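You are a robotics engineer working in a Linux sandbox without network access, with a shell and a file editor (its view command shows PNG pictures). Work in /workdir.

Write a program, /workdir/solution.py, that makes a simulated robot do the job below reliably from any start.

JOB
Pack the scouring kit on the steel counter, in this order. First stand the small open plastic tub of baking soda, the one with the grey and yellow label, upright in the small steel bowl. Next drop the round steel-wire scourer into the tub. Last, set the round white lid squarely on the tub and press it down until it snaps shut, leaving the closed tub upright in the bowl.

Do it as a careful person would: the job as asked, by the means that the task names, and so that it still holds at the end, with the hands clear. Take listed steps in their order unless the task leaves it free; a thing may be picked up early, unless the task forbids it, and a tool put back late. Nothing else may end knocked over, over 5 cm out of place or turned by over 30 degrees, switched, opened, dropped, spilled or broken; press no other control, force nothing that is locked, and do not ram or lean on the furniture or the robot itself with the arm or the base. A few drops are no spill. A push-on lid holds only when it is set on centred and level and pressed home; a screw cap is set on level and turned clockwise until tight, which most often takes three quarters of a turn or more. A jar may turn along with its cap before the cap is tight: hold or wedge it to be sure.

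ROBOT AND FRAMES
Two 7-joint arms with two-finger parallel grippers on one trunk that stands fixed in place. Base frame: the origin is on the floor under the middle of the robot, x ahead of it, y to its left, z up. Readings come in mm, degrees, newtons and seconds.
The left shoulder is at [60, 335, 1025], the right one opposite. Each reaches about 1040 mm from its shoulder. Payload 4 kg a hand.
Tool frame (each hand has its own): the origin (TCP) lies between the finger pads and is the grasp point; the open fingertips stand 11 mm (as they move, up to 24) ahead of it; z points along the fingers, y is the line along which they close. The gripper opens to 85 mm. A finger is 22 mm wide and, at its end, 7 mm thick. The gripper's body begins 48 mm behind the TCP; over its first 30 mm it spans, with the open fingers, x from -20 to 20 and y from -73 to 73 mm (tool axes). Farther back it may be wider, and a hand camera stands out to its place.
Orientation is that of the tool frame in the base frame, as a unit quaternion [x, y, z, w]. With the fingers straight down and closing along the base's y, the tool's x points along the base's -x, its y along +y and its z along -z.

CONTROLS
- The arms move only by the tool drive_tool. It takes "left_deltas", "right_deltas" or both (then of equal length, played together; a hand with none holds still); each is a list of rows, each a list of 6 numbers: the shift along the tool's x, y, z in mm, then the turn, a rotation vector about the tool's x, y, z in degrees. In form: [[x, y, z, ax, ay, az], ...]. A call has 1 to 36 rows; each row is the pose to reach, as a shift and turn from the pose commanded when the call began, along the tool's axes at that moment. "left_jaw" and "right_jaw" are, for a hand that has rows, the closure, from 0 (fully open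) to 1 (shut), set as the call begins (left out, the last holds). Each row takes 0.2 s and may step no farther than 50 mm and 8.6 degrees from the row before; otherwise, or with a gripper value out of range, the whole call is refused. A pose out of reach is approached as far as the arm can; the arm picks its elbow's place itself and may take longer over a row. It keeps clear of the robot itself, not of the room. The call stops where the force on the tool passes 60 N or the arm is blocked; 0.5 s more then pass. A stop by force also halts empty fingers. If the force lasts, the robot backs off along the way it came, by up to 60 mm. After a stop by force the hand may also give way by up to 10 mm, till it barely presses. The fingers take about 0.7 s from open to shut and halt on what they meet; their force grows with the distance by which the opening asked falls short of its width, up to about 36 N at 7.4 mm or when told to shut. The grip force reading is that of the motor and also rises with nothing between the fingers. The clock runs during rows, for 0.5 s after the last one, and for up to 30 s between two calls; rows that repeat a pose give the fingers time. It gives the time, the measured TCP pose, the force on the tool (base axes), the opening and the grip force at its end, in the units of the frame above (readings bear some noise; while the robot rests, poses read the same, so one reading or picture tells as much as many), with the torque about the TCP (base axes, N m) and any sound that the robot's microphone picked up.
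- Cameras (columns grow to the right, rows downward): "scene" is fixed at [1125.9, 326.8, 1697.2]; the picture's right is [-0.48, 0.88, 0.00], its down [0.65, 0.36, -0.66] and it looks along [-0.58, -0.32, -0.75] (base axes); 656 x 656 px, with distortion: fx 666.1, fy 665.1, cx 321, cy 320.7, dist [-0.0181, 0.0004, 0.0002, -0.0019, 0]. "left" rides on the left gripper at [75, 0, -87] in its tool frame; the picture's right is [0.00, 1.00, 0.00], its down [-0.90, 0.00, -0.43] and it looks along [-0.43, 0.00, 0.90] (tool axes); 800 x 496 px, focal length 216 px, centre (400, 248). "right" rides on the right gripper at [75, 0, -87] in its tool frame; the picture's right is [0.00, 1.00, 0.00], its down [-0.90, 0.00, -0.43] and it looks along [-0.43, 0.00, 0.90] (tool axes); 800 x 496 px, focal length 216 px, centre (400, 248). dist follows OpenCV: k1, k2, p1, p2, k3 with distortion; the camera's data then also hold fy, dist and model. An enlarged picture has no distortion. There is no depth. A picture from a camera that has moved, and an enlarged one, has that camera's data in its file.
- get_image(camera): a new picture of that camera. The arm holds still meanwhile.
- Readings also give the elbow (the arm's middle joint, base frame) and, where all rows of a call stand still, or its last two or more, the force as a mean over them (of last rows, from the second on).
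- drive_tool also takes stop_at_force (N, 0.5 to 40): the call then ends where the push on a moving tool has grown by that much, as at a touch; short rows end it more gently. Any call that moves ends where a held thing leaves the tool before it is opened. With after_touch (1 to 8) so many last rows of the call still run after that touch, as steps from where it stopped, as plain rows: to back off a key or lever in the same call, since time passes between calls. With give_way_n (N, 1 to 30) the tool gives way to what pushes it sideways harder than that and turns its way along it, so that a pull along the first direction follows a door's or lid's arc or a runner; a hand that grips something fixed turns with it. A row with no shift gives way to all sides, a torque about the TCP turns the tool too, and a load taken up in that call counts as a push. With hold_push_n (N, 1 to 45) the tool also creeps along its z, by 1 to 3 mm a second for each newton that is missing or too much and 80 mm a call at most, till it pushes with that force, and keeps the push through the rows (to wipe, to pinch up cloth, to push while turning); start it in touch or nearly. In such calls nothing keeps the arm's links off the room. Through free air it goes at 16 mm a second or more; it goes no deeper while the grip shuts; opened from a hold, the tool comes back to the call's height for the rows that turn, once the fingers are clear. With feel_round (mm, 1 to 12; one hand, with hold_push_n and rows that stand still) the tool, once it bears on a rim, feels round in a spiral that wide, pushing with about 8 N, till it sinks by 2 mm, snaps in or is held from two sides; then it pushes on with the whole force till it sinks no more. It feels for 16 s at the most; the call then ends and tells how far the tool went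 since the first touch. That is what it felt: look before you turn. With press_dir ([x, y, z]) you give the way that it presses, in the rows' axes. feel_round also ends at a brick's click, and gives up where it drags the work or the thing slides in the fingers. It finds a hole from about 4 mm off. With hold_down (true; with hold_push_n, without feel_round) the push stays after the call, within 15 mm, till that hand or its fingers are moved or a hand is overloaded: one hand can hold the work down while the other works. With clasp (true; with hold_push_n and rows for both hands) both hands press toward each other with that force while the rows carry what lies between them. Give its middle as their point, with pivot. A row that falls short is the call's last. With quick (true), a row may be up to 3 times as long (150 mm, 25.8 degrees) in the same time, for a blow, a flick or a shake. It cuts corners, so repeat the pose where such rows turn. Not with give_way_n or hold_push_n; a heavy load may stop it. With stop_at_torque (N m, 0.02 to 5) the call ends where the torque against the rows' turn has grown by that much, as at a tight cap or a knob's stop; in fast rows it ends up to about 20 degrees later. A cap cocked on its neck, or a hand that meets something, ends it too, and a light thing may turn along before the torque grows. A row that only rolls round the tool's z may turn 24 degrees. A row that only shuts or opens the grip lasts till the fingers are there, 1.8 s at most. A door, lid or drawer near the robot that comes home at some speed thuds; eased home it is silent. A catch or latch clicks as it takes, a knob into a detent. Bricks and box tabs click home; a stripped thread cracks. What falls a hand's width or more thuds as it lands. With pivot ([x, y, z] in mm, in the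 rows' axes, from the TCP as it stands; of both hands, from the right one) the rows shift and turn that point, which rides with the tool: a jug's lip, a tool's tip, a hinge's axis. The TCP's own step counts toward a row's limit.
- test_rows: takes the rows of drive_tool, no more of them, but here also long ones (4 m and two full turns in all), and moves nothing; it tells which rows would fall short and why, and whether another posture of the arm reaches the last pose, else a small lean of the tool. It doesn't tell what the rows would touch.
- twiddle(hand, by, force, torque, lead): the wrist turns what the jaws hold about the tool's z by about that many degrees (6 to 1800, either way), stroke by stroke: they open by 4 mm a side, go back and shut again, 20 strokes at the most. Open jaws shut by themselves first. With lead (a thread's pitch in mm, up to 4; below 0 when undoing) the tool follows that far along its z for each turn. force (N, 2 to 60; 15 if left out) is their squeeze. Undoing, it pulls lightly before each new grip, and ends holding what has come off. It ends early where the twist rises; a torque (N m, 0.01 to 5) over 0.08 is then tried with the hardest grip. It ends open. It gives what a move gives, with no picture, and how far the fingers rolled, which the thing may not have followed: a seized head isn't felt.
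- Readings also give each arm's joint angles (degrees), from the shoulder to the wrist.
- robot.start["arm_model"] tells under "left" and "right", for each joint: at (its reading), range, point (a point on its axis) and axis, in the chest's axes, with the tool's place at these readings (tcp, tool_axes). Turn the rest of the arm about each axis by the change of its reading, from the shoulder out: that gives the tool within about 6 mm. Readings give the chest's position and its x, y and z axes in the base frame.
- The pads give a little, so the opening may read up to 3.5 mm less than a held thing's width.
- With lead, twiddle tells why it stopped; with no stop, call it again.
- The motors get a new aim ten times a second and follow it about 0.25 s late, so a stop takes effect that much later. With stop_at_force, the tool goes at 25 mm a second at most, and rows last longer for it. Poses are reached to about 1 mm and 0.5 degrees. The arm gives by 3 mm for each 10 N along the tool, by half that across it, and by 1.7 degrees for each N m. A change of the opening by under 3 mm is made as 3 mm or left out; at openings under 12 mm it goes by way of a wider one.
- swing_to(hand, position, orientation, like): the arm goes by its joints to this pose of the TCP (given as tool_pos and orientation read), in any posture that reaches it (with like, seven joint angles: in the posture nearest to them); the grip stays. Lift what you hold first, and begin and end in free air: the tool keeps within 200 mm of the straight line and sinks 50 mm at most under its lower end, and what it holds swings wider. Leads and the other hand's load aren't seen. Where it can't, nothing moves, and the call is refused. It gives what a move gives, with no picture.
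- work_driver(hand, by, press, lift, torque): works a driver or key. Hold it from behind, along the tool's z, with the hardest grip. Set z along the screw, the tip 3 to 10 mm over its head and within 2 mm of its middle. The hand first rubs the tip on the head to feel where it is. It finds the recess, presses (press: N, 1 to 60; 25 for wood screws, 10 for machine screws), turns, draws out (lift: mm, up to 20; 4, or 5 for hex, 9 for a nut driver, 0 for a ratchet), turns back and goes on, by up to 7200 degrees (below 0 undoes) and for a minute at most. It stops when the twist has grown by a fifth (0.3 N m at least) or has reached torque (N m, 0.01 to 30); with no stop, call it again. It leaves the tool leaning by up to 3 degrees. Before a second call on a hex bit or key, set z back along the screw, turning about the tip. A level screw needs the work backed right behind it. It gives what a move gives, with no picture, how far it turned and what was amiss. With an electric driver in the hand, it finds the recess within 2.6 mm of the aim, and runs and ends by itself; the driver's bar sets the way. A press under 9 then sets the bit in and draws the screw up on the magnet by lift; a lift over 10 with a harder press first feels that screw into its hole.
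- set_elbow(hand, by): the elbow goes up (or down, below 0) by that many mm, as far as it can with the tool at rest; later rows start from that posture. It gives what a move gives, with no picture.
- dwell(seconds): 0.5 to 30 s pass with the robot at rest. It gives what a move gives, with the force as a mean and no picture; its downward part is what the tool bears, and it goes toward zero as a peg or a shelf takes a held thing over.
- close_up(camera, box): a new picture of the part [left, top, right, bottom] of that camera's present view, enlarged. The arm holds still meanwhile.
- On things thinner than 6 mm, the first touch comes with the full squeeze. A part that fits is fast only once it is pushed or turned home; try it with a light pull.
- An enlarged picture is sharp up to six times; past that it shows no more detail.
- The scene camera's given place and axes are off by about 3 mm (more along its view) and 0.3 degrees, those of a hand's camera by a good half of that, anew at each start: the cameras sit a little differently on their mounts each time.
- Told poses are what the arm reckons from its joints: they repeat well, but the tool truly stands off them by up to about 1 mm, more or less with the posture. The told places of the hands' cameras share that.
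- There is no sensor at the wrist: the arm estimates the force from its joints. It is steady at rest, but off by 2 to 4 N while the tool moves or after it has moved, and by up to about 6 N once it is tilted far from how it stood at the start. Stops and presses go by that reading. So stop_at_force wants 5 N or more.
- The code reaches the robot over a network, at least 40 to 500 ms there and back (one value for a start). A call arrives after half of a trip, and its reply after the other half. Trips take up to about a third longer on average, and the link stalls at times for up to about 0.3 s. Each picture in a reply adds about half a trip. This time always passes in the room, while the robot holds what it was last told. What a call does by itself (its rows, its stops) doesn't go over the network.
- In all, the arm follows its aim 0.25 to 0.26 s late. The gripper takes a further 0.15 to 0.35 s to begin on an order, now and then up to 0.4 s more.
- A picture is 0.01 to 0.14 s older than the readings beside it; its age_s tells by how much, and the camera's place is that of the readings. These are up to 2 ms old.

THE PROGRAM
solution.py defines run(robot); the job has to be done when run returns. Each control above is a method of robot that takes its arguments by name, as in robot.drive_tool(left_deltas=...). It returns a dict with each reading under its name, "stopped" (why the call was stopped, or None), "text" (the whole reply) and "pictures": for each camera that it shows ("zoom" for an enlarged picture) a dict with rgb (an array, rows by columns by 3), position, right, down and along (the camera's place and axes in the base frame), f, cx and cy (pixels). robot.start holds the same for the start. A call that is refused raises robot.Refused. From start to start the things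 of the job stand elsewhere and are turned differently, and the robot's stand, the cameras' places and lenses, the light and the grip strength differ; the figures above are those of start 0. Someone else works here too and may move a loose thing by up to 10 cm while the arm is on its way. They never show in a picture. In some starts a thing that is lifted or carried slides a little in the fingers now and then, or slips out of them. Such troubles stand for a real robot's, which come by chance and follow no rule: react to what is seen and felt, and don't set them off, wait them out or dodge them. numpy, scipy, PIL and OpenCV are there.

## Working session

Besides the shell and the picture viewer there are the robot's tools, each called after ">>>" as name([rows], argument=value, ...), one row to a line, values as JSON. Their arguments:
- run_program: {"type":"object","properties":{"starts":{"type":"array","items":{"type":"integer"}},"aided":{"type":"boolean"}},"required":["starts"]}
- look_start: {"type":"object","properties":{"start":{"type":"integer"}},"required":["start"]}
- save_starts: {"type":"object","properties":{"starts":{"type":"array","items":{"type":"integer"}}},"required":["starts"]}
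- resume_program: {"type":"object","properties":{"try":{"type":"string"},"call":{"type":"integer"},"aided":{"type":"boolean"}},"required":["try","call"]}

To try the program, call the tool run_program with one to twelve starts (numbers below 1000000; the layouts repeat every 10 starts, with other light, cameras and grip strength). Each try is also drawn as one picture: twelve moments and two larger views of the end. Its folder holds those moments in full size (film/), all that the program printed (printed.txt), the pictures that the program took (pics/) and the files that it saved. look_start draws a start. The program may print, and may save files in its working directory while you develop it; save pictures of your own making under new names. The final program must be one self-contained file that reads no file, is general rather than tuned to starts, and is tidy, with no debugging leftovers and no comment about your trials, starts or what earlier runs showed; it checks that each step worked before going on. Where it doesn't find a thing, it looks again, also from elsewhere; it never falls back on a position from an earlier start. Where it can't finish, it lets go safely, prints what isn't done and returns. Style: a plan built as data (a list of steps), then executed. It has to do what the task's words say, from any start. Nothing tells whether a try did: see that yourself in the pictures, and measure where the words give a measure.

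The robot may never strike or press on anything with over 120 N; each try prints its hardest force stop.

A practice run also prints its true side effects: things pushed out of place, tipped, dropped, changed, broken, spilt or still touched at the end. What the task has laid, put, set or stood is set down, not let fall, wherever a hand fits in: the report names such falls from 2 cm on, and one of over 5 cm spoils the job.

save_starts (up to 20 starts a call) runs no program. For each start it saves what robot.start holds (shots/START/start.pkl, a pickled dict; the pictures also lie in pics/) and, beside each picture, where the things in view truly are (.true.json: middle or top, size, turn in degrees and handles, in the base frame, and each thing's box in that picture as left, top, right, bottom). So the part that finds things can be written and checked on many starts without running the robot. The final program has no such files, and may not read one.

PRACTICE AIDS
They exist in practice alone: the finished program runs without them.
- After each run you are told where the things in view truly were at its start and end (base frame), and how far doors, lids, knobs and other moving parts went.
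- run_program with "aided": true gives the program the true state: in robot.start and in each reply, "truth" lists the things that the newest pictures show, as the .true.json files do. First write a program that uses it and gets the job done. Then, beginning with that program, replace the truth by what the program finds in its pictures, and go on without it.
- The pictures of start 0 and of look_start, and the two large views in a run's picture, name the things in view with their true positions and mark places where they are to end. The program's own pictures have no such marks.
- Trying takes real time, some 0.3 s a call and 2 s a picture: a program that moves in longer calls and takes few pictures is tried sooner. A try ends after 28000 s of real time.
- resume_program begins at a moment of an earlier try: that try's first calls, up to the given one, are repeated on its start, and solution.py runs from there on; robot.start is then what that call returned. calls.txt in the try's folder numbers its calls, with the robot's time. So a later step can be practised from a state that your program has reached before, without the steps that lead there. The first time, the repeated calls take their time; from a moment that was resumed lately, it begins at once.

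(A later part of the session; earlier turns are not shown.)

```bash
cd /workdir/dev; cat build.sh; cat a_head.py; cat b_vision.py
```

```text
#!/bin/bash
cd /workdir; cat dev/a_head.py dev/b_vision.py dev/c_robot.py dev/d_plan.py dev/e_job.py > solution.py
for f in "$@"; do cat dev/$f.py >> solution.py; done; python3 -c "import ast;ast.parse(open('solution.py').read())"
"""Pack the scouring kit: tub into the bowl, scourer into the tub, lid snapped on.

Lengths are in mm, angles in degrees, all places in the robot's base frame.
"""
from dataclasses import dataclass, field, replace
from itertools import product

import cv2
import numpy as np
from scipy.ndimage import gaussian_filter1d
from scipy.optimize import least_squares
from scipy.spatial.transform import Rotation

UP = np.array([0.0, 0.0, 1.0])
FLAT = np.array([1.0, 1.0, 0.0])
HANDS = ("left", "right")


# --------------------------------------------------------------------------- the things

@dataclass(frozen=True)
class Ring:
    """A circle that shows on a thing, `drop` below its top."""
    radius: float
    drop: float
    order: int    # 1: a step in brightness, 2: a thin line
    sign: int     # +1: bright inside or a bright line, -1: the reverse


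@dataclass(frozen=True)
class Shape:
    radius: float
    height: float
    enough: float          # the support that a fit needs to be believed
    outline: Ring = None   # what shows from afar
    rings: tuple = ()      # what shows in an enlarged picture


TUB_RIM = Ring(42.3, 0.2, 2, +1)
LID_LABEL = Ring(32.0, 2.0, 1, +1)
SHAPES = {
    "tub": Shape(43.0, 85.5, 0.45, TUB_RIM, (TUB_RIM,)),
    "bowl": Shape(71.5, 69.0, 0.40, Ring(69.0, 1.0, 2, +1), (Ring(67.0, 1.5, 1, -1),)),
    "lid": Shape(47.0, 9.6, 0.60, LID_LABEL, (LID_LABEL, Ring(29.7, 2.0, 2, -1))),
    "scourer": Shape(37.0, 35.0, 0.55),
}


@dataclass
class Thing:
    """Where a thing is: the middle of its top and the direction of its axis."""
    kind: str
    top: np.ndarray
    axis: np.ndarray = field(default_factory=UP.copy)
    support: float = 0.0

    @property
    def foot(self):
        return self.top - SHAPES[self.kind].height * self.axis

    @property
    def lean(self):
        return angle(self.axis, UP)


# --------------------------------------------------------------------------- geometry

def unit(vector):
    return vector / np.linalg.norm(vector, axis=-1, keepdims=True)


def angle(a, b):
    return float(np.degrees(np.arccos(np.clip(unit(a) @ unit(b), -1, 1))))


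def apart(a, b):
    """Level distance between two points."""
    return float(np.linalg.norm((a - b)[:2]))


def heading(azimuth):
    return np.array([np.cos(np.radians(azimuth)), np.sin(np.radians(azimuth)), 0.0])


def attitude(azimuth, tilt):
    """Tool axes: fingers leaning `tilt` from straight down towards `azimuth`, camera on top."""
    sin, cos = np.sin(np.radians(tilt)), np.cos(np.radians(tilt))
    x, z = cos * heading(azimuth) + sin * UP, sin * heading(azimuth) - cos * UP
    return np.column_stack([x, np.cross(z, x), z])


def turn_onto(a, b):
    """The smallest rotation that takes direction a to direction b."""
    return Rotation.align_vectors([b], [a])[0].as_matrix()


def spokes(axis, count):
    """Unit vectors spread evenly round an axis."""
    phi = np.linspace(0, 2 * np.pi, count, endpoint=False)
    return np.column_stack([np.cos(phi), np.sin(phi), 0 * phi]) @ turn_onto(UP, axis).T


# --------------------------------------------------------------------------- pictures

class View:
    """A picture with its camera; reads brightness and colour at points of the room."""

    def __init__(self, picture):
        self.eye = np.array(picture["position"], float)
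        self.axes = np.array([picture["right"], picture["down"], picture["along"]], float)
        self.focal = np.array([picture["f"], picture.get("fy", picture["f"])], float)
        self.middle = np.array([picture["cx"], picture["cy"]], float)
        self.dist = picture.get("dist", np.zeros(5))
        logs = np.log(picture["rgb"].astype(np.float32) + 12)
        self.size = np.array(logs.shape[1::-1])
        self.bright = logs.mean(axis=2)
        self.tan = (logs[..., 0] + logs[..., 1]) / 2 - logs[..., 2] - abs(logs[..., 0] - logs[..., 1])

    def pixels(self, points):
        local = (points - self.eye) @ self.axes.T
        x, y = np.moveaxis(local[..., :2] / np.maximum(local[..., 2:], 1.0), -1, 0)
        k1, k2, p1, p2, _ = self.dist
        r2 = np.minimum(x * x + y * y, 4.0)
        radial = 1 + k1 * r2 + k2 * r2 * r2
        bent = np.stack([x * radial + 2 * p1 * x * y + p2 * (r2 + 2 * x * x),
                         y * radial + 2 * p2 * x * y + p1 * (r2 + 2 * y * y)], axis=-1)
        return bent * self.focal + self.middle

    def grain(self, point):
        """The width that a pixel has at a point."""
        return max((point - self.eye) @ self.axes[2], 1.0) / self.focal[0]

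    def read(self, image, points):
        """Values of an image at a grid of points; NaN outside the picture."""
        where = np.clip(self.pixels(points) - 0.5, -9, 9999).astype(np.float32)
        return cv2.remap(image, where, None, cv2.INTER_LINEAR, borderValue=np.nan)


def level_grid(xs, ys, z):
    return np.stack(np.broadcast_arrays(xs[:, None], ys[None, :], z), axis=-1)


def blurred(image, width):
    return cv2.GaussianBlur(image, (0, 0), width)


def filtered(image, kernel):
    return cv2.filter2D(image.astype(np.float32), -1, (kernel / np.abs(kernel).sum()).astype(np.float32))


def polar(radius, cell):
    """Distance and direction of each cell of a square kernel."""
    steps = np.arange(-int(radius / cell) - 3, int(radius / cell) + 4) * cell
    x, y = np.meshgrid(steps, steps, indexing="ij")
    return np.hypot(x, y), np.arctan2(y, x)


def circle_map(image, radius, cell, bright_inside):
    """For each cell, how well the image's edges follow a circle round it (1 at best)."""
    image = blurred(image, 0.7)
    slope = np.nan_to_num(np.gradient(image, axis=0) + 1j * np.gradient(image, axis=1))
    slope /= np.hypot(abs(slope), 0.015)
    r, phi = polar(radius, cell)
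    band = np.exp(-0.5 * ((r - radius) / (0.6 * cell)) ** 2)
    slope, phi = (-slope, phi) if bright_inside else (slope ** 2, 2 * phi)
    return 2 / np.pi * (filtered(slope.real, band * np.cos(phi)) + filtered(slope.imag, band * np.sin(phi)))


def likeness(view, kind, xs, ys, ground):
    """For each place of a grid, how much the view looks as if the thing stood there."""
    shape, cell = SHAPES[kind], xs[1] - xs[0]
    if kind == "scourer":
        image = view.read(view.bright, level_grid(xs, ys, ground + 0.55 * shape.height))
        r, _ = polar(shape.radius + 20, cell)
        rough = np.minimum(np.nan_to_num(np.hypot(*np.gradient(image))), 0.2) / 0.2
        inner = filtered(rough, (r > 12) & (r < shape.radius - 3))
        outer = filtered(rough, (r > shape.radius + 8) & (r < shape.radius + 20))
        return 0.6 * (inner - outer) + 0.5 * circle_map(-image, shape.radius, cell, True)
    ring = shape.outline
    grid = level_grid(xs, ys, ground + shape.height - ring.drop)
    image = view.read(view.bright, grid)
    score = circle_map(image * ring.sign, ring.radius, cell, ring.order == 1)
    if kind == "tub":
        r, _ = polar(shape.radius, cell)
        tan = np.nan_to_num(view.read(view.tan, grid)) > np.median(view.tan) + 0.15
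        score *= 0.4 + np.minimum(3 * filtered(tan, r < shape.radius - 3), 0.6)
    return score


def candidates(views, kind, ground, cell=2.5, count=3):
    """The likeliest places of a thing that stands at the given height, best first."""
    xs, ys = np.arange(250, 1150, cell), np.arange(-750, 750, cell)
    maps = [cv2.dilate(likeness(view, kind, xs, ys, ground), np.ones((3, 3))) for view in views]
    score = blurred(np.sum(np.maximum(maps, 0) ** 2, axis=0), 1.0)
    found = []
    for _ in range(count):
        i, j = np.unravel_index(score.argmax(), score.shape)
        found.append(Thing(kind, np.array([xs[i], ys[j], ground + SHAPES[kind].height]), support=score[i, j]))
        score[np.hypot(xs[:, None] - xs[i], ys[None, :] - ys[j]) < 25] = 0
    return found


def counter_height(views):
    """Roughly, the height at which the round things line up best in all views."""
    def agreement(z):
        return sum(candidates(views, kind, z, cell=4.0, count=1)[0].support for kind in ("tub", "bowl", "lid"))
    return max(np.arange(690.0, 931.0, 12.0), key=agreement)


def trace(view, thing, ring, reach, count=120):
    """Sight lines to the points of a ring that show within `reach` of where it is expected."""
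    centre = thing.top - ring.drop * thing.axis
    step = max(0.6 * view.grain(centre), 0.1)
    offsets = np.arange(-int((1.5 * reach + 3) / step), int((1.5 * reach + 3) / step) + 1) * step
    fine = spokes(thing.axis, 5 * count)
    points = centre + (ring.radius + offsets)[None, :, None] * fine[:, None, :]
    profiles = view.read(view.bright, points).reshape(count, 5, -1).mean(axis=1)
    width = max(1.8, 0.35 / step)
    response = np.nan_to_num(gaussian_filter1d(profiles, width, order=ring.order, mode="nearest"))
    response = np.maximum(-ring.sign * response * width ** ring.order, 0)
    floor = 0.004 + 2 * np.percentile(response, 60, axis=1, keepdims=True)
    votes = response / (response + 2 * floor)

    shifts = np.linspace(-reach, reach, 2 * int(min(reach / (width * step), 14)) + 3)
    trials = np.array(list(product(shifts, shifts, shifts[abs(shifts) <= reach / 3])))
    phi = (np.arange(count) + 0.4) * 2 * np.pi / count
    paths = trials @ np.array([np.cos(phi), np.sin(phi), np.ones(count)]) / step + len(offsets) // 2
    paths = np.clip(np.round(paths).astype(int), 1, len(offsets) - 2)
    rows = np.arange(count)
    path = paths[votes[rows, paths].sum(axis=1).argmax()]

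    near = abs(np.arange(len(offsets)) - path[:, None]) <= 1.2 * width + (shifts[1] - shifts[0]) / step / 2
    peak = np.clip((response * near).argmax(axis=1), 1, len(offsets) - 2)
    before, at, after = (response[rows, peak + k] for k in (-1, 0, 1))
    good = (at > floor[:, 0]) & (at > before) & (at >= after)
    radii = ring.radius + offsets[peak] + step * (after - before) / np.maximum(2 * (2 * at - before - after), 1e-9)
    return (centre + radii[:, None] * fine[2::5] - view.eye)[good]


def fit_rings(views, guess, reach=12.0, rise=10.0, lean=0.05):
    """Refine a round thing's pose; `rise` and `lean` tell how far its height and axis may be off."""
    def posed(p):
        return Thing(guess.kind, p[:3].copy(), unit(np.append(p[3:], 1.0)))

    def misses(p):
        thing, parts = posed(p), []
        for view, ring, sights in traced:
            centre = thing.top - ring.drop * thing.axis
            hits = view.eye + sights * ((centre - view.eye) @ thing.axis / (sights @ thing.axis))[:, None]
            parts.append((np.linalg.norm(hits - centre, axis=1) - ring.radius) / tolerance(view))
        return np.concatenate(parts)

    def tolerance(view):
        return (0.3 if guess.kind == "bowl" else 0.12) + 0.5 * view.grain(guess.top)

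    def soft(p):
        m = misses(p)
        return np.concatenate([m / np.sqrt(1 + m * m / 2), (p[2:] - start[2:]) / slack])

    start = np.append(guess.top, guess.axis[:2] / guess.axis[2])
    slack = np.array([rise, np.radians(lean), np.radians(lean)])
    pose = start
    rings = SHAPES[guess.kind].rings
    for span, used in ((reach, rings[:1]), (2.5, rings[:1]), (1.0, rings)):
        traced = [(view, ring, trace(view, posed(pose), ring, span)) for view in views for ring in used]
        pose = least_squares(soft, pose, x_scale=[1, 1, 1, 0.02, 0.02]).x
    found = posed(pose)
    found.support = float(np.sum(abs(misses(pose)) < 1.5) / (120 * len(traced)))
    return found


def fit_scourer(view, guess):
    """Centre a guess on the patch of tangled fine lines; support is how much of the scourer that fills."""
    shape, cell = SHAPES["scourer"], 0.5
    span = np.arange(-75, 75.1, cell)
    grid = level_grid(guess.top[0] + span, guess.top[1] + span, guess.top[2] - 0.45 * shape.height)
    image = np.log(np.exp(view.read(view.bright, grid)) + 40)
    detail = np.nan_to_num(blurred(image, 0.9) - blurred(image, 2.2))
    slope = np.gradient(detail, axis=0) + 1j * np.gradient(detail, axis=1)
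    way = slope**2 / (abs(slope) + 1e-6)
    tangle = blurred(abs(slope), 4) - np.hypot(blurred(way.real, 4), blurred(way.imag, 4))
    wiry = np.clip((tangle - 0.005) / 0.004, 0, 1)
    r, _ = polar(shape.radius + 14, cell)
    score = (filtered(wiry, (r > 12) & (r < shape.radius))
             - 0.7 * filtered(wiry, (r > shape.radius + 4) & (r < shape.radius + 14)))
    i, j = np.unravel_index(blurred(score, 6).argmax(), score.shape)
    return Thing("scourer", np.append(grid[i, j, :2], guess.top[2]), support=float(score[i, j]))


def pad_edges():
    """Points (tool frame) on the edges of the open finger pads, and on which side each is brighter."""
    runs = (((-11.0, 42.5, -20.0), (-11.0, 42.5, 5.0), -1),     # lower edge
            ((-6.0, 42.5, 11.0), (7.0, 42.5, 11.0), -1),        # tip
            ((11.0, 44.0, -20.0), (11.0, 44.0, 5.0), +1))       # where the rubber meets the metal
    points = np.concatenate([np.linspace(start, end, 12) for start, end, _ in runs])
    signs = np.repeat([sign for *_, sign in runs], 12)
    return np.concatenate([points, points * [1, -1, 1]]), np.concatenate([signs, -signs])


def mount_error(view, position, axes):
    """How far (tool frame) a hand camera sits from its told place, or None if the pads don't show."""
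    points, signs = pad_edges()
    best = np.zeros(3)
    for reach, steps, width in ((9.0, 19, 4.0), (1.5, 13, 2.0), (0.4, 9, 1.5)):
        slope = np.gradient(blurred(view.bright, width), axis=1) * width
        trials = best + np.array(list(product(np.linspace(-reach, reach, steps), repeat=3)))
        rise = signs * np.nan_to_num(view.read(slope, position + (points - trials[:, None]) @ axes.T))
        score = (rise / (abs(rise) + 0.08)).mean(axis=1)
        best = trials[score.argmax()]
    return (best, score.max())
```

```bash
cd /workdir/dev; cat c_robot.py; cat d_plan.py
```

```text
# --------------------------------------------------------------------------- the robot

UPPER_ARM, FOREARM, WRIST_TO_TCP = 420.8, 314.3, 309.5
OPEN = 85.0     # the jaws' widest opening
TOUCH = 6.0     # the force (N) that ends a careful move


class Setback(Exception):
    """Something went wrong that a new try may mend."""


class Lost(Setback):
    def __init__(self, kind):
        super().__init__(f"the {kind} is not where it was")
        self.kind = kind


class Link:
    """The robot's controls, with its latest readings and the sounds heard so far."""

    def __init__(self, robot):
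        self.robot, self.readings, self.sounds = robot, dict(robot.start), []

    def call(self, control, **arguments):
        try:
            reply = getattr(self.robot, control)(**arguments)
        except self.robot.Refused as refusal:
            raise Setback(f"{control} was refused: {refusal}") from refusal
        self.readings.update(reply)
        if reply.get("heard"):
            self.sounds.append(str(reply["heard"]))
        return reply


class Arm:
    def __init__(self, link, hand):
        self.link, self.hand = link, hand
        self.outward = 1 if hand == "left" else -1
        self.shoulder = np.add(link.readings["chest position"], [60.0, 335.0 * self.outward, 0.0])

    @property
    def position(self):
        return np.array(self.link.readings[f"{self.hand}_tool_pos"], float)

    @property
    def axes(self):
        return Rotation.from_quat(self.link.readings[f"{self.hand}_orientation"]).as_matrix()

    @property
    def width(self):
        return self.link.readings[f"{self.hand}_grip_width"]

    def posture(self, position, axes):
        """Rough joint angles, elbow up, for a pose; None where it is out of easy reach."""
        wrist = position - WRIST_TO_TCP * axes[:, 2] - self.shoulder
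        span = np.linalg.norm(wrist)
        if not (290 < span < 724 and wrist[0] > 60):
            return None
        pan = np.degrees(np.arctan2(wrist[1], wrist[0]))
        lift = np.radians(angle(wrist, UP)) - np.arccos((UPPER_ARM**2 + span**2 - FOREARM**2) / (2 * UPPER_ARM * span))
        upper = UPPER_ARM * (np.sin(lift) * heading(pan) + np.cos(lift) * UP)
        if angle(wrist - upper, axes[:, 2]) > 108:
            return None
        bend = angle(upper, wrist - upper)
        nod = angle(axes[:, 2], UP) - np.degrees(lift) - bend
        return [float(a) for a in (-self.outward * pan, np.degrees(lift), 0, bend, 0, nod, 0)]

    def drive(self, rows, jaw=None, **options):
        if jaw is not None:
            options[f"{self.hand}_jaw"] = float(1 - jaw / OPEN)
        return self.link.call("drive_tool", **{f"{self.hand}_deltas": np.asarray(rows, float).tolist()}, **options)

    def move(self, position, axes=None, step=24.0, touch=None):
        """Go straight to a pose at about `step` mm a row. Tells whether something stopped the hand."""
        shift = self.axes.T @ (position - self.position)
        turn = Rotation.from_matrix(np.eye(3) if axes is None else self.axes.T @ axes).as_rotvec(degrees=True)
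        count = min(int(max(np.linalg.norm(shift) / step, np.linalg.norm(turn) / 4)) + 1, 36)
        done = np.arange(1, count + 1) / count
        if touch:
            return bool(self.drive(np.outer(done, np.append(shift, turn)), stop_at_force=touch)["stopped"])
        return bool(self.drive(np.outer(done * done * (3 - 2 * done), np.append(shift, turn)))["stopped"])

    def go(self, position, axes=None, step=24.0, touch=None):
        """Move through free air, and make sure of arriving."""
        for _ in range(2):
            if self.move(position, axes, step, touch):
                raise Setback(f"the {self.hand} hand was stopped: {self.link.readings['stopped']}")
            if np.linalg.norm(position - self.position) < 2.5:
                return
        raise Setback(f"the {self.hand} hand fell short of its aim")

    def set_jaws(self, opening):
        self.drive(np.zeros((1, 6)), jaw=opening)
        self.drive(np.zeros((2, 6)))

    def swing(self, position, axes):
        self.link.call("swing_to", hand=self.hand, position=position.tolist(), like=self.posture(position, axes),
                       orientation=Rotation.from_matrix(axes).as_quat().tolist())


class Camera:
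    """A camera that is fixed in the room or rides on an arm."""

    def __init__(self, link, name, arm=None):
        self.link, self.name, self.arm = link, name, arm
        self.whole = self.carrier_then = None

    def carrier(self):
        return (self.arm.position, self.arm.axes) if self.arm else (np.zeros(3), np.eye(3))

    def picture(self):
        self.whole = View(self.link.call("get_image", camera=self.name)["pictures"][self.name])
        self.carrier_then = self.carrier()
        return self.whole

    def close_up(self, thing, margin=25.0):
        """An enlarged picture of the surroundings of a thing's top."""
        (origin, axes), (origin_then, axes_then) = self.carrier(), self.carrier_then
        rim = thing.top + (SHAPES[thing.kind].radius + margin) * spokes(thing.axis, 16)
        pixels = self.whole.pixels(origin_then + (rim - origin) @ axes @ axes_then.T)
        size = self.whole.size
        half = size * np.clip((np.ptp(pixels, axis=0) / size).max(), 1 / 6, 1) / 2
        middle = np.clip((pixels.min(axis=0) + pixels.max(axis=0)) / 2, half, size - half)
        box = [int(edge) for edge in (*(middle - half), *(middle + half))]
        return View(self.link.call("close_up", camera=self.name, box=box)["pictures"]["zoom"])


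# --------------------------------------------------------------------------- grips and stances

@dataclass(frozen=True)
class Grip:
    """How a thing is held. Offsets are (ahead, across, up) from the middle of a thing's top."""
    tilts: tuple      # of the fingers from straight down, the best first
    offset: tuple     # of the TCP when it grips
    opening: float    # of the jaws on the way in
    closing: float    # the opening asked for when they grip
    widths: tuple     # the range of openings read with the thing in them
    cruise: float     # height of the TCP over the counter while carrying
    looks: tuple      # (ahead, across) from which the goal shows past the load


GRIPS = {
    # One finger inside and one outside the wall: the tub is wider than the jaws.
    "tub": Grip((42, 50, 58, 30, 65), (-6, 41.5, 2), 30, 0, (2.5, 15), 180, ((-130, -45), (-70, -90), (-165, 0))),
    "scourer": Grip((42, 50, 58, 30, 65), (-4, 0, -4), OPEN, 52, (45, 66), 155, ((-115, 0), (-80, 80), (-80, -80))),
    # The lid is wider than the jaws too: their tips pinch it short of its widest point.
    "lid": Grip((60,), (-22, 0, 7), OPEN, 77, (83, 90), 150, ((-80, 110), (-80, -110), (-165, 0))),
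}
EMPTY_LOOKS = ((-75, 0), (-115, 0), (-70, 70), (-70, -70))
CRUISE = 165.0      # height of an empty hand's TCP over the counter
SEAT_DEPTH = 63.0   # of the tub's foot below the bowl's lip
RELEASE = 27.0      # height of the TCP over the tub's rim at which open fingers clear it
SKIRT = 5.9         # how far the shut lid reaches down over the rim


@dataclass(frozen=True)
class Stance:
    """The way a hand comes at a thing; `side` mirrors the offsets."""
    arm: Arm
    azimuth: float
    tilt: float
    side: int = 1

    @property
    def axes(self):
        return attitude(self.azimuth, self.tilt)

    def point(self, origin, ahead=0.0, across=0.0, up=0.0):
        return origin + ahead * heading(self.azimuth) + self.side * across * self.axes[:, 1] + up * UP

    def reaches(self, *positions):
        return all(self.arm.posture(position, self.axes) for position in positions)


def at_height(point, z):
    return np.append(point[:2], z)


def hand_hull(opening):
    """Points (tool frame) on the underside and the flanks of the hand."""
    half = opening / 2
    knuckle = 63 + 10 * opening / OPEN
    points = [(-11, half + 7, 12), (-11, half + 9, -15), (-14, half + 20, -32), (-20, knuckle, -48),
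              (-20, knuckle, -78), (-20, 30, -48), (-40, 20, -70), (-54, 22, -85), (-54, 22, -122)]
    points += [(x, y, z) for z in (-100, -150, -200, -250) for x, y in ((0, 46), (-33, 33), (-46, 0))]
    return np.array(points + [(x, -y, z) for x, y, z in points], float)


def clearance(position, axes, opening, things):
    """The least gap between the hand and the things, if it comes down from above."""
    hull = position + hand_hull(opening) @ axes.T
    return min((np.maximum(np.linalg.norm((hull - thing.top)[:, :2], axis=1) - SHAPES[thing.kind].radius,
                           hull[:, 2] - thing.top[2]).min() for thing in things), default=np.inf)


def best_stance(arm, tilt, side, grip, top, looks, others, ground, azimuths):
    """The cheapest (cost, stance) for holding a thing whose top is at `top`."""
    natural = np.degrees(np.arctan2(*(top - arm.shoulder)[1::-1]))
    choices = [(np.inf, None)]
    for azimuth in azimuths[abs(azimuths - natural) < 75]:
        stance = Stance(arm, azimuth, tilt, side)
        tcp = stance.point(top, *grip.offset)
        above = at_height(tcp, ground + grip.cruise)
        if not stance.reaches(tcp, above, stance.point(tcp, 6), stance.point(tcp, -20)):
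            continue
        blind = [not stance.reaches(at_height(stance.point(top, *look), above[2])) for look in looks]
        if all(blind):
            continue
        gap = min(clearance(stance.point(tcp, back), stance.axes, grip.opening, others) for back in (0, -20))
        stretch = np.linalg.norm(tcp - WRIST_TO_TCP * stance.axes[:, 2] - arm.shoulder)
        cost = (((azimuth - natural) / 35) ** 2 + blind[0] + 0.3 * sum(blind) + (max(25 - gap, 0) / 8) ** 2
                + (max(stretch - 670, 0) / 50) ** 2 + abs(natural) / 90)
        choices.append((cost, stance))
    return min(choices, key=lambda choice: choice[0])
```

```bash
cd /workdir/dev; cat e_job.py
```

```text
# --------------------------------------------------------------------------- the job

LOOKOUTS = (((400, 280, 1160), 0, 38), ((560, 430, 1150), -10, 35), ((520, 170, 1220), 10, 35))
REST = ((330, 440, 1200), 0, 25)     # place, azimuth and tilt of the left hand; the right one mirrors them


class Job:
    """What is known of the counter, and the moves that the steps are made of."""

    def __init__(self, robot):
        self.link = Link(robot)
        self.arms = [Arm(self.link, hand) for hand in HANDS]
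        self.cameras = {arm.hand: Camera(self.link, arm.hand, arm) for arm in self.arms}
        self.cameras["scene"] = Camera(self.link, "scene")
        self.ground = None     # height of the counter
        self.things = {}       # where each thing that isn't held was last seen
        self.stance = None     # of the hand at work
        self.load = None       # the thing in that hand, in the tool frame
        self.missed_grips = 0

    @property
    def arm(self):
        return self.stance.arm

    # ---- seeing

    def measure(self, views, guess, **slack):
        """A thing's pose from enlarged pictures, or None if it isn't where guessed."""
        found = fit_scourer(views[-1], guess) if guess.kind == "scourer" else fit_rings(views, guess, **slack)
        return found if found.support >= SHAPES[guess.kind].enough else None

    def inspect(self, guess, camera=None, **slack):
        return self.measure([self.cameras[camera or self.arm.hand].close_up(guess)], guess, **slack)

    def search(self, kind, views):
        """Look for a thing anywhere on the counter."""
        for guess in candidates(views, kind, self.ground):
            hands = sorted(HANDS, key=lambda hand: np.linalg.norm(self.cameras[hand].whole.eye - guess.top))
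            for camera in (hands[0], "scene", hands[1]):
                found = self.inspect(guess, camera)
                if found:
                    return found
        return None

    def overview(self, lookout):
        self.withdraw()
        for arm in self.arms:
            self.park(arm, lookout)
        return [camera.picture() for camera in self.cameras.values()]

    def survey(self, kinds):
        """Find the things, from one lookout after another."""
        for kind in kinds:
            self.things.pop(kind, None)
        for lookout in LOOKOUTS:
            views = self.overview(lookout)
            if not self.things:
                self.ground = counter_height(views)
            for kind in (kind for kind in kinds if kind not in self.things):
                found = self.search(kind, views)
                if found:
                    self.things[kind] = found
            if all(kind in self.things for kind in kinds):
                if len(kinds) == len(SHAPES):
                    self.ground = float(np.median([thing.foot[2] for thing in self.things.values() if thing.kind != "scourer"]))
                    self.things["scourer"].top[2] = self.ground + SHAPES["scourer"].height
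                return
        raise Setback("not found: " + ", ".join(kind for kind in kinds if kind not in self.things))

    def look_at(self, kind, looks, height, count=1, **slack):
        """Measure a thing from close by, from `count` of the places given."""
        guess, views = self.things[kind], []
        places = [at_height(self.stance.point(guess.top, *look), self.ground + height) for look in looks]
        for place in filter(self.stance.reaches, places):
            self.arm.go(place, self.stance.axes)
            view = self.cameras[self.arm.hand].close_up(guess)
            found = self.measure([view], guess, **slack)
            if found:
                views.append(view)
                guess = self.things[kind] = self.measure(views, found, **slack) or found
            if len(views) == count:
                break
        if not views:
            raise Lost(kind)
        return guess

    def carried(self):
        """The load's pose in the room."""
        return replace(self.load, top=self.arm.position + self.arm.axes @ self.load.top, axis=self.arm.axes @ self.load.axis)

    def hold(self, thing):
        axes = self.arm.axes
        self.load = replace(thing, top=(thing.top - self.arm.position) @ axes, axis=thing.axis @ axes)

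    def see_load(self):
        """Make sure that the load is still in the hand, and see how it sits there."""
        guess = self.carried()
        narrowest, widest = GRIPS[guess.kind].widths
        seen = self.inspect(guess, reach=8.0, lean=5.0)
        if guess.kind == "scourer":
            held = seen and apart(seen.top, guess.top) < 25
        else:
            held = narrowest < self.arm.width < widest
        if not held:
            self.load = None
            raise Lost(guess.kind)
        self.hold(seen or guess)

    # ---- moving

    def park(self, arm, pose):
        place, azimuth, tilt = pose
        position = np.array(place, float) * [1, arm.outward, 1]
        if np.linalg.norm(arm.position - position) > 10:
            arm.swing(position, attitude(azimuth * arm.outward, tilt))

    def rise(self, height):
        self.arm.move(at_height(self.arm.position, max(self.ground + height, self.arm.position[2])), step=14.0)

    def withdraw(self):
        """Take the empty hand up from its work."""
        if self.stance:
            self.rise(CRUISE + 50)
            self.stance = None

    def bring(self, top, axis=UP, **manner):
        """Take the load's top to a place, with its axis as given."""
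        axes = turn_onto(self.stance.axes @ self.load.axis, axis) @ self.stance.axes
        self.arm.go(top - axes @ self.load.top, axes, **manner)

    def feel_down(self, depth):
        """Go down slowly till the hand or its load bears on something."""
        if not self.arm.move(self.arm.position - depth * UP, step=1.2, touch=TOUCH):
            raise Setback("nothing was felt below the hand")

    # ---- choosing a way in

    def others(self, *kinds):
        return [thing for kind, thing in self.things.items() if kind not in kinds]

    def pick_stance(self, arm, tilt, side, kind):
        azimuths = np.arange(-123.75, 124, 22.5) + 7.5 * (self.missed_grips % 3)
        return best_stance(arm, tilt, side, GRIPS[kind], self.things[kind].top, EMPTY_LOOKS,
                           self.others(kind), self.ground, azimuths)

    def goal_stance(self, arm, tilt, side, kind, goal):
        above = {"tub": SHAPES["tub"].height - SEAT_DEPTH, "scourer": RELEASE, "lid": SHAPES["lid"].height}[kind]
        return best_stance(arm, tilt, side, GRIPS[kind], self.things[goal].top + above * UP, GRIPS[kind].looks,
                           self.others(kind, "bowl", "tub"), self.ground, np.arange(-120.0, 121, 7.5))

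    def choose(self, kind, goal):
        """The hand and stance that take a thing best and reach its goal too."""
        choices = []
        for arm, (rank, tilt), side in product(self.arms, enumerate(GRIPS[kind].tilts), (1, -1)):
            cost, stance = self.pick_stance(arm, tilt, side, kind)
            choices.append((cost + self.goal_stance(arm, tilt, side, kind, goal)[0] + 0.5 * rank, stance))
        cost, stance = min(choices, key=lambda choice: choice[0])
        if cost == np.inf:
            raise Setback(f"no hand reaches both the {kind} and the {goal}")
        if not self.stance or self.arm is not stance.arm:
            self.withdraw()
            self.park(next(arm for arm in self.arms if arm is not stance.arm), REST)
        self.stance = stance

    # ---- picking up

    def pick_up(self, kind, goal):
        self.choose(kind, goal)
        self.arm.set_jaws(OPEN)
        expected = self.things[kind]
        thing = self.look_at(kind, EMPTY_LOOKS, CRUISE)
        if apart(thing.top, expected.top) > 25:
            raise Setback(f"the {kind} has moved")
        grip = GRIPS[kind]
        tcp = {"tub": self.straddle_wall, "scourer": self.straddle_scourer, "lid": self.meet_lid}[kind](thing)
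        self.arm.set_jaws(grip.closing)
        if not grip.widths[0] < self.arm.width < grip.widths[1]:
            self.missed_grips += 1
            self.arm.set_jaws(grip.opening)
            raise Setback(f"the {kind} was not gripped")
        self.hold(replace(thing, top=self.stance.point(tcp, *np.negative(grip.offset))))
        del self.things[kind]
        self.rise(grip.cruise)
        self.see_load()

    def descend(self, thing, tcp):
        """Come down beside a thing, and see that it is still there."""
        self.arm.go(at_height(tcp, thing.top[2] + 40), self.stance.axes)
        self.arm.go(tcp, self.stance.axes, step=5.0, touch=TOUCH + 2)
        seen = self.inspect(thing)
        if not seen or apart(seen.top, thing.top) > 8:
            raise Lost(thing.kind)

    def feel_counter(self, thing, tcp):
        """Come down beside a low thing till the open fingertips touch the counter."""
        tip_drop = 11 * (abs(self.stance.axes[2, 0]) + abs(self.stance.axes[2, 2]))
        self.descend(thing, at_height(tcp, self.ground + tip_drop + 12))
        self.feel_down(26)
        self.ground = self.arm.position[2] - tip_drop
        return self.ground + SHAPES[thing.kind].height + GRIPS[thing.kind].offset[2]

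    def straddle_wall(self, tub):
        tcp = self.stance.point(tub.top, *GRIPS["tub"].offset)
        self.arm.set_jaws(GRIPS["tub"].opening)
        self.descend(tub, tcp)
        return tcp

    def straddle_scourer(self, scourer):
        tcp = self.stance.point(scourer.top, *GRIPS["scourer"].offset)
        tcp[2] = self.feel_counter(scourer, tcp)
        self.arm.go(tcp, self.stance.axes)
        return tcp

    def meet_lid(self, lid):
        """Skim the open fingertips over the counter till they push the lid a little."""
        tcp = self.stance.point(lid.top, *GRIPS["lid"].offset)
        behind = self.stance.point(tcp, -20)
        tcp[2] = behind[2] = self.feel_counter(lid, behind)
        tcp = self.stance.point(tcp, 3)
        self.arm.go(behind, self.stance.axes)
        self.arm.go(tcp, self.stance.axes, step=2.0)
        return tcp

    # ---- delivering

    def approach(self, goal, count=1, **slack):
        """Carry the load to where its goal shows, and measure the two with the same camera."""
        kind, expected = self.load.kind, self.things[goal]
        stance = self.goal_stance(self.arm, self.stance.tilt, self.stance.side, kind, goal)[1]
        if not stance:
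            raise Setback(f"the {goal} is out of reach")
        self.stance = stance
        target = self.look_at(goal, GRIPS[kind].looks, GRIPS[kind].cruise, count, **slack)
        if apart(target.top, expected.top) > 25:
            raise Setback(f"the {goal} has moved")
        self.see_load()
        return target

    def stand_tub(self):
        bowl = self.approach("bowl", count=2)
        seated = bowl.top + (SHAPES["tub"].height - SEAT_DEPTH) * UP
        self.bring(seated + (SEAT_DEPTH + 20) * UP)
        self.bring(seated + 14 * UP, step=5.0, touch=TOUCH)
        self.see_load()
        self.bring(seated + 9 * UP, step=5.0, touch=TOUCH)
        self.feel_down(20)
        self.let_go()

    def drop_scourer(self):
        tub = self.approach("tub")
        rim = at_height(tub.top, self.ground + SHAPES["bowl"].height - SEAT_DEPTH + SHAPES["tub"].height)
        release = rim + RELEASE * UP - FLAT * (self.stance.axes @ self.load.top)
        self.arm.go(release + 25 * UP)
        self.arm.go(release, step=3.0, touch=TOUCH + 2)
        self.arm.set_jaws(OPEN)
        self.load = None
        self.arm.go(release + 25 * UP)
        self.arm.set_jaws(0)
        self.inspect(Thing("scourer", rim - 6 * UP))
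        self.arm.move(rim - 11 * UP - self.stance.axes @ [-11, 0, 24.5], step=3.0, touch=TOUCH + 4)
        self.rise(CRUISE)

    def snap_lid(self):
        tub = self.approach("tub", count=2, lean=5.0)
        resting = tub.top + SHAPES["lid"].height * tub.axis
        self.bring(resting + 14 * tub.axis, tub.axis)
        self.see_load()
        self.bring(resting + 3 * tub.axis, tub.axis, step=3.0, touch=TOUCH)
        self.link.sounds.clear()
        self.arm.drive(np.zeros((10, 6)), hold_push_n=30, feel_round=4, press_dir=(-tub.axis @ self.arm.axes).tolist())
        if not any("snap" in sound for sound in self.link.sounds):
            raise Setback("the lid did not snap")
        self.let_go()

    def let_go(self):
        """Open the fingers from a load that is borne, and take them clear of it."""
        thing = self.carried()
        self.arm.set_jaws(GRIPS[thing.kind].opening)
        self.things[thing.kind], self.load = thing, None
        if thing.kind == "lid":
            self.arm.move(self.stance.point(self.arm.position, -20), step=5.0)
        self.arm.move(self.arm.position + 35 * UP, step=7.0)
        self.rise(CRUISE)

    # ---- checking

    def tub_stands(self):
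        self.arm.set_jaws(OPEN)
        tub = self.look_at("tub", EMPTY_LOOKS[1:], CRUISE + 15, lean=5.0)
        bowl = self.inspect(self.things["bowl"]) or self.things["bowl"]
        if apart(tub.foot, bowl.top) > 12 or tub.lean > 5:
            raise Setback("the tub does not stand upright in the bowl")

    def scourer_inside(self):
        self.arm.set_jaws(OPEN)
        tub = self.look_at("tub", EMPTY_LOOKS, CRUISE + 15, lean=5.0)
        scourer = self.inspect(Thing("scourer", tub.top - 6 * UP))
        if not scourer or apart(scourer.top, tub.top) > 20:
            raise Lost("scourer")

    def lid_shut(self):
        self.look_at("lid", EMPTY_LOOKS[1:], CRUISE + 15, lean=5.0)

    def recover(self, setback):
        """Get clear, and find again what was lost."""
        lost = [setback.kind] if isinstance(setback, Lost) else []
        if self.stance:
            self.rise(GRIPS[self.load.kind].cruise if self.load else CRUISE)
        if self.load:
            try:
                self.see_load()
            except Lost as slip:
                lost.append(slip.kind)
        for kind in lost:
            found = self.search(kind, [camera.picture() for camera in self.cameras.values()])
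            if found:
                self.things[kind] = found
            elif not self.load:
                self.survey([kind])


# --------------------------------------------------------------------------- the plan

@dataclass(frozen=True)
class Step:
    words: str
    thing: str
    goal: str
    deliver: callable
    check: callable


PLAN = [
    Step("stand the tub in the bowl", "tub", "bowl", Job.stand_tub, Job.tub_stands),
    Step("drop the scourer into the tub", "scourer", "tub", Job.drop_scourer, Job.scourer_inside),
    Step("snap the lid onto the tub", "lid", "tub", Job.snap_lid, Job.lid_shut),
]
TRIES = 6


def carry_out(job, step):
    for _ in range(TRIES):
        try:
            if not job.load:
                job.pick_up(step.thing, step.goal)
            step.deliver(job)
            step.check(job)
            return
        except Setback as setback:
            print(f"Trying again to {step.words}: {setback}.")
            job.recover(setback)
    raise Setback("too many tries")


def run(robot):
    job, undone = Job(robot), list(PLAN)
    try:
        job.survey(list(SHAPES))
        while undone:
            carry_out(job, undone[0])
            print(f"Done: {undone.pop(0).words}.")
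    except Setback as setback:
        print(f"Not done ({setback}): " + "; ".join(step.words for step in undone))
    job.withdraw()
    for arm in job.arms:
        job.park(arm, REST)
```

```bash
cd /workdir/dev; cat z_debug.py; cat q1.py; ls
```

```text
# ---------------- dev only
np.set_printoptions(precision=1, suppress=True, linewidth=170)
_N = {'baking soda tub': 'tub', 'small steel bowl': 'bowl', 'steel scourer': 'scourer', 'lid': 'lid'}
TRUTH = {}; _n = [0]; _last=[None]
_call = Link.call
def _dcall(self, control, **a):
    r = _call(self, control, **a); _n[0] += 1
    for t in r.get('truth') or []:
        if t['name'] in _N: TRUTH[_N[t['name']]] = t
    if control == 'drive_tool' and (r.get('stopped') or r.get('heard') or 'hold_push_n' in a):
        h = 'left' if 'left_deltas' in a else 'right'
        print(f'   [{_n[0]}] stop', r[h + '_tool_pos'], 'F', r[h + '_contact_force'], 'w', r[h + '_grip_width'], r[h + '_grip_force'], str(r.get('stopped')).split('hand): ')[-1][:200 if 'hold_push_n' in a else 40], r.get('heard') or '')
    return r
Link.call = _dcall
def _tr(kind):
    t = TRUTH.get(kind)
    return None if not t else (np.array(t['centre'], float), t.get('tilt'), t.get('top_z'))
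_measure = Job.measure
def _dmeasure(self, views, guess, **s):
    f = fit_scourer(views[-1], guess) if guess.kind == "scourer" else fit_rings(views, guess, **s)
    t = _tr(guess.kind); mid = (f.top + f.foot) / 2
    if len(views)==1 and _last[0] is views[0]: return f if f.support >= SHAPES[guess.kind].enough else None
    _last[0]=views[-1]
    print(f'   [{_n[0]}] see {guess.kind} x{len(views)} sup {f.support:.2f} at', mid, 'lean', np.degrees(f.axis[:2]), *(('err', mid - t[0], 'true tilt', t[1], t[2] or '') if t else ()))
    return f if f.support >= SHAPES[guess.kind].enough else None
Job.measure = _dmeasure
def _wrap(name, after):
    fn = getattr(Job, name)
    def w(self, *a, **k):
        r = fn(self, *a, **k); after(self, *a); return r
    setattr(Job, name, w)
def _st(self, *a): print(f' [{_n[0]}] stance', a, self.arm.hand, self.stance.azimuth, self.stance.tilt, self.stance.side, 'ground', round(self.ground, 1), 'joints', np.round(self.link.readings[self.arm.hand + '_joint angles']))
_wrap('choose', _st); _wrap('approach', _st)
_wrap('see_load', lambda s: print('     load', s.load.top, 'w', s.arm.width, 'gf', s.link.readings[s.arm.hand + '_grip_force']))

import builtins
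_log=open('log.txt','w')
def print(*a):
    builtins.print(*a,file=_log,flush=True)
    s=' '.join(map(str,a))
    if not s.startswith(' ') or 'snap' in s or 'sank' in s: builtins.print(s[:170])
def run(robot):
    job=Job(robot); job.ground=804.
    for arm in job.arms: job.park(arm,LOOKOUTS[0])
    for c in job.cameras.values(): c.picture()
    job.things['tub']=Thing('tub',np.array([*TRUTH['tub']['centre'][:2],889.5]))
    arm=job.arms[1]
    for k,az in enumerate((0,4,8,12,16,20,24)):
        job.stance=st=Stance(arm,az,50)
        tub=job.look_at('tub',EMPTY_LOOKS,CRUISE)
        corner=st.axes@[11,0,11]
        at=lambda ahead: st.point(tub.top,ahead,0,-20)-corner
        arm.go(at(-25)+50*UP,st.axes); arm.move(at(-25),step=8,touch=8)
        t0=job.inspect(tub)
        if not t0 or apart(t0.top,tub.top)>5:
            job.rise(CRUISE); job.cameras['scene'].picture(); job.things['tub']=Thing('tub',np.array([*TRUTH['tub']['centre'][:2],889.5])); continue
        arm.move(at(8),st.axes,step=2)
        t=job.inspect(tub,lean=4.0); rel=t.top-(arm.position+corner)
        print('az',az,'yaw',TRUTH['tub'].get('yaw'),'seat ahead',round(rel@heading(az),1),'across',round(rel@st.axes[:,1],1),'lean',round(t.lean,1),'w',arm.width,'F',job.link.readings['right_contact_force'],TRUTH['tub']['centre'])
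        job.things['tub']=t
        if k<6: arm.move(at(-20),step=4); job.rise(CRUISE)
    arm.set_jaws(74); print('grip',arm.width,job.link.readings['right_grip_force']); job.hold(t)
    job.rise(120); t=job.inspect(job.carried(),lean=6.0); print('lifted',arm.width,t and (t.lean,t.top-(arm.position+corner)),TRUTH['tub'])
a_head.py
b_vision.py
build.sh
c_robot.py
d_plan.py
e_job.py
mont.py
p1.py
p10.py
p11.py
p12.py
p2.py
p3.py
p4.py
p5.py
p6.py
p7.py
p8.py
p9.py
plib.py
q1.py
q2.py
t1.py
t2.py
t3.py
t4.py
t5.py
t6.py
t7.py
t8.py
t9.py
z_debug.py
```

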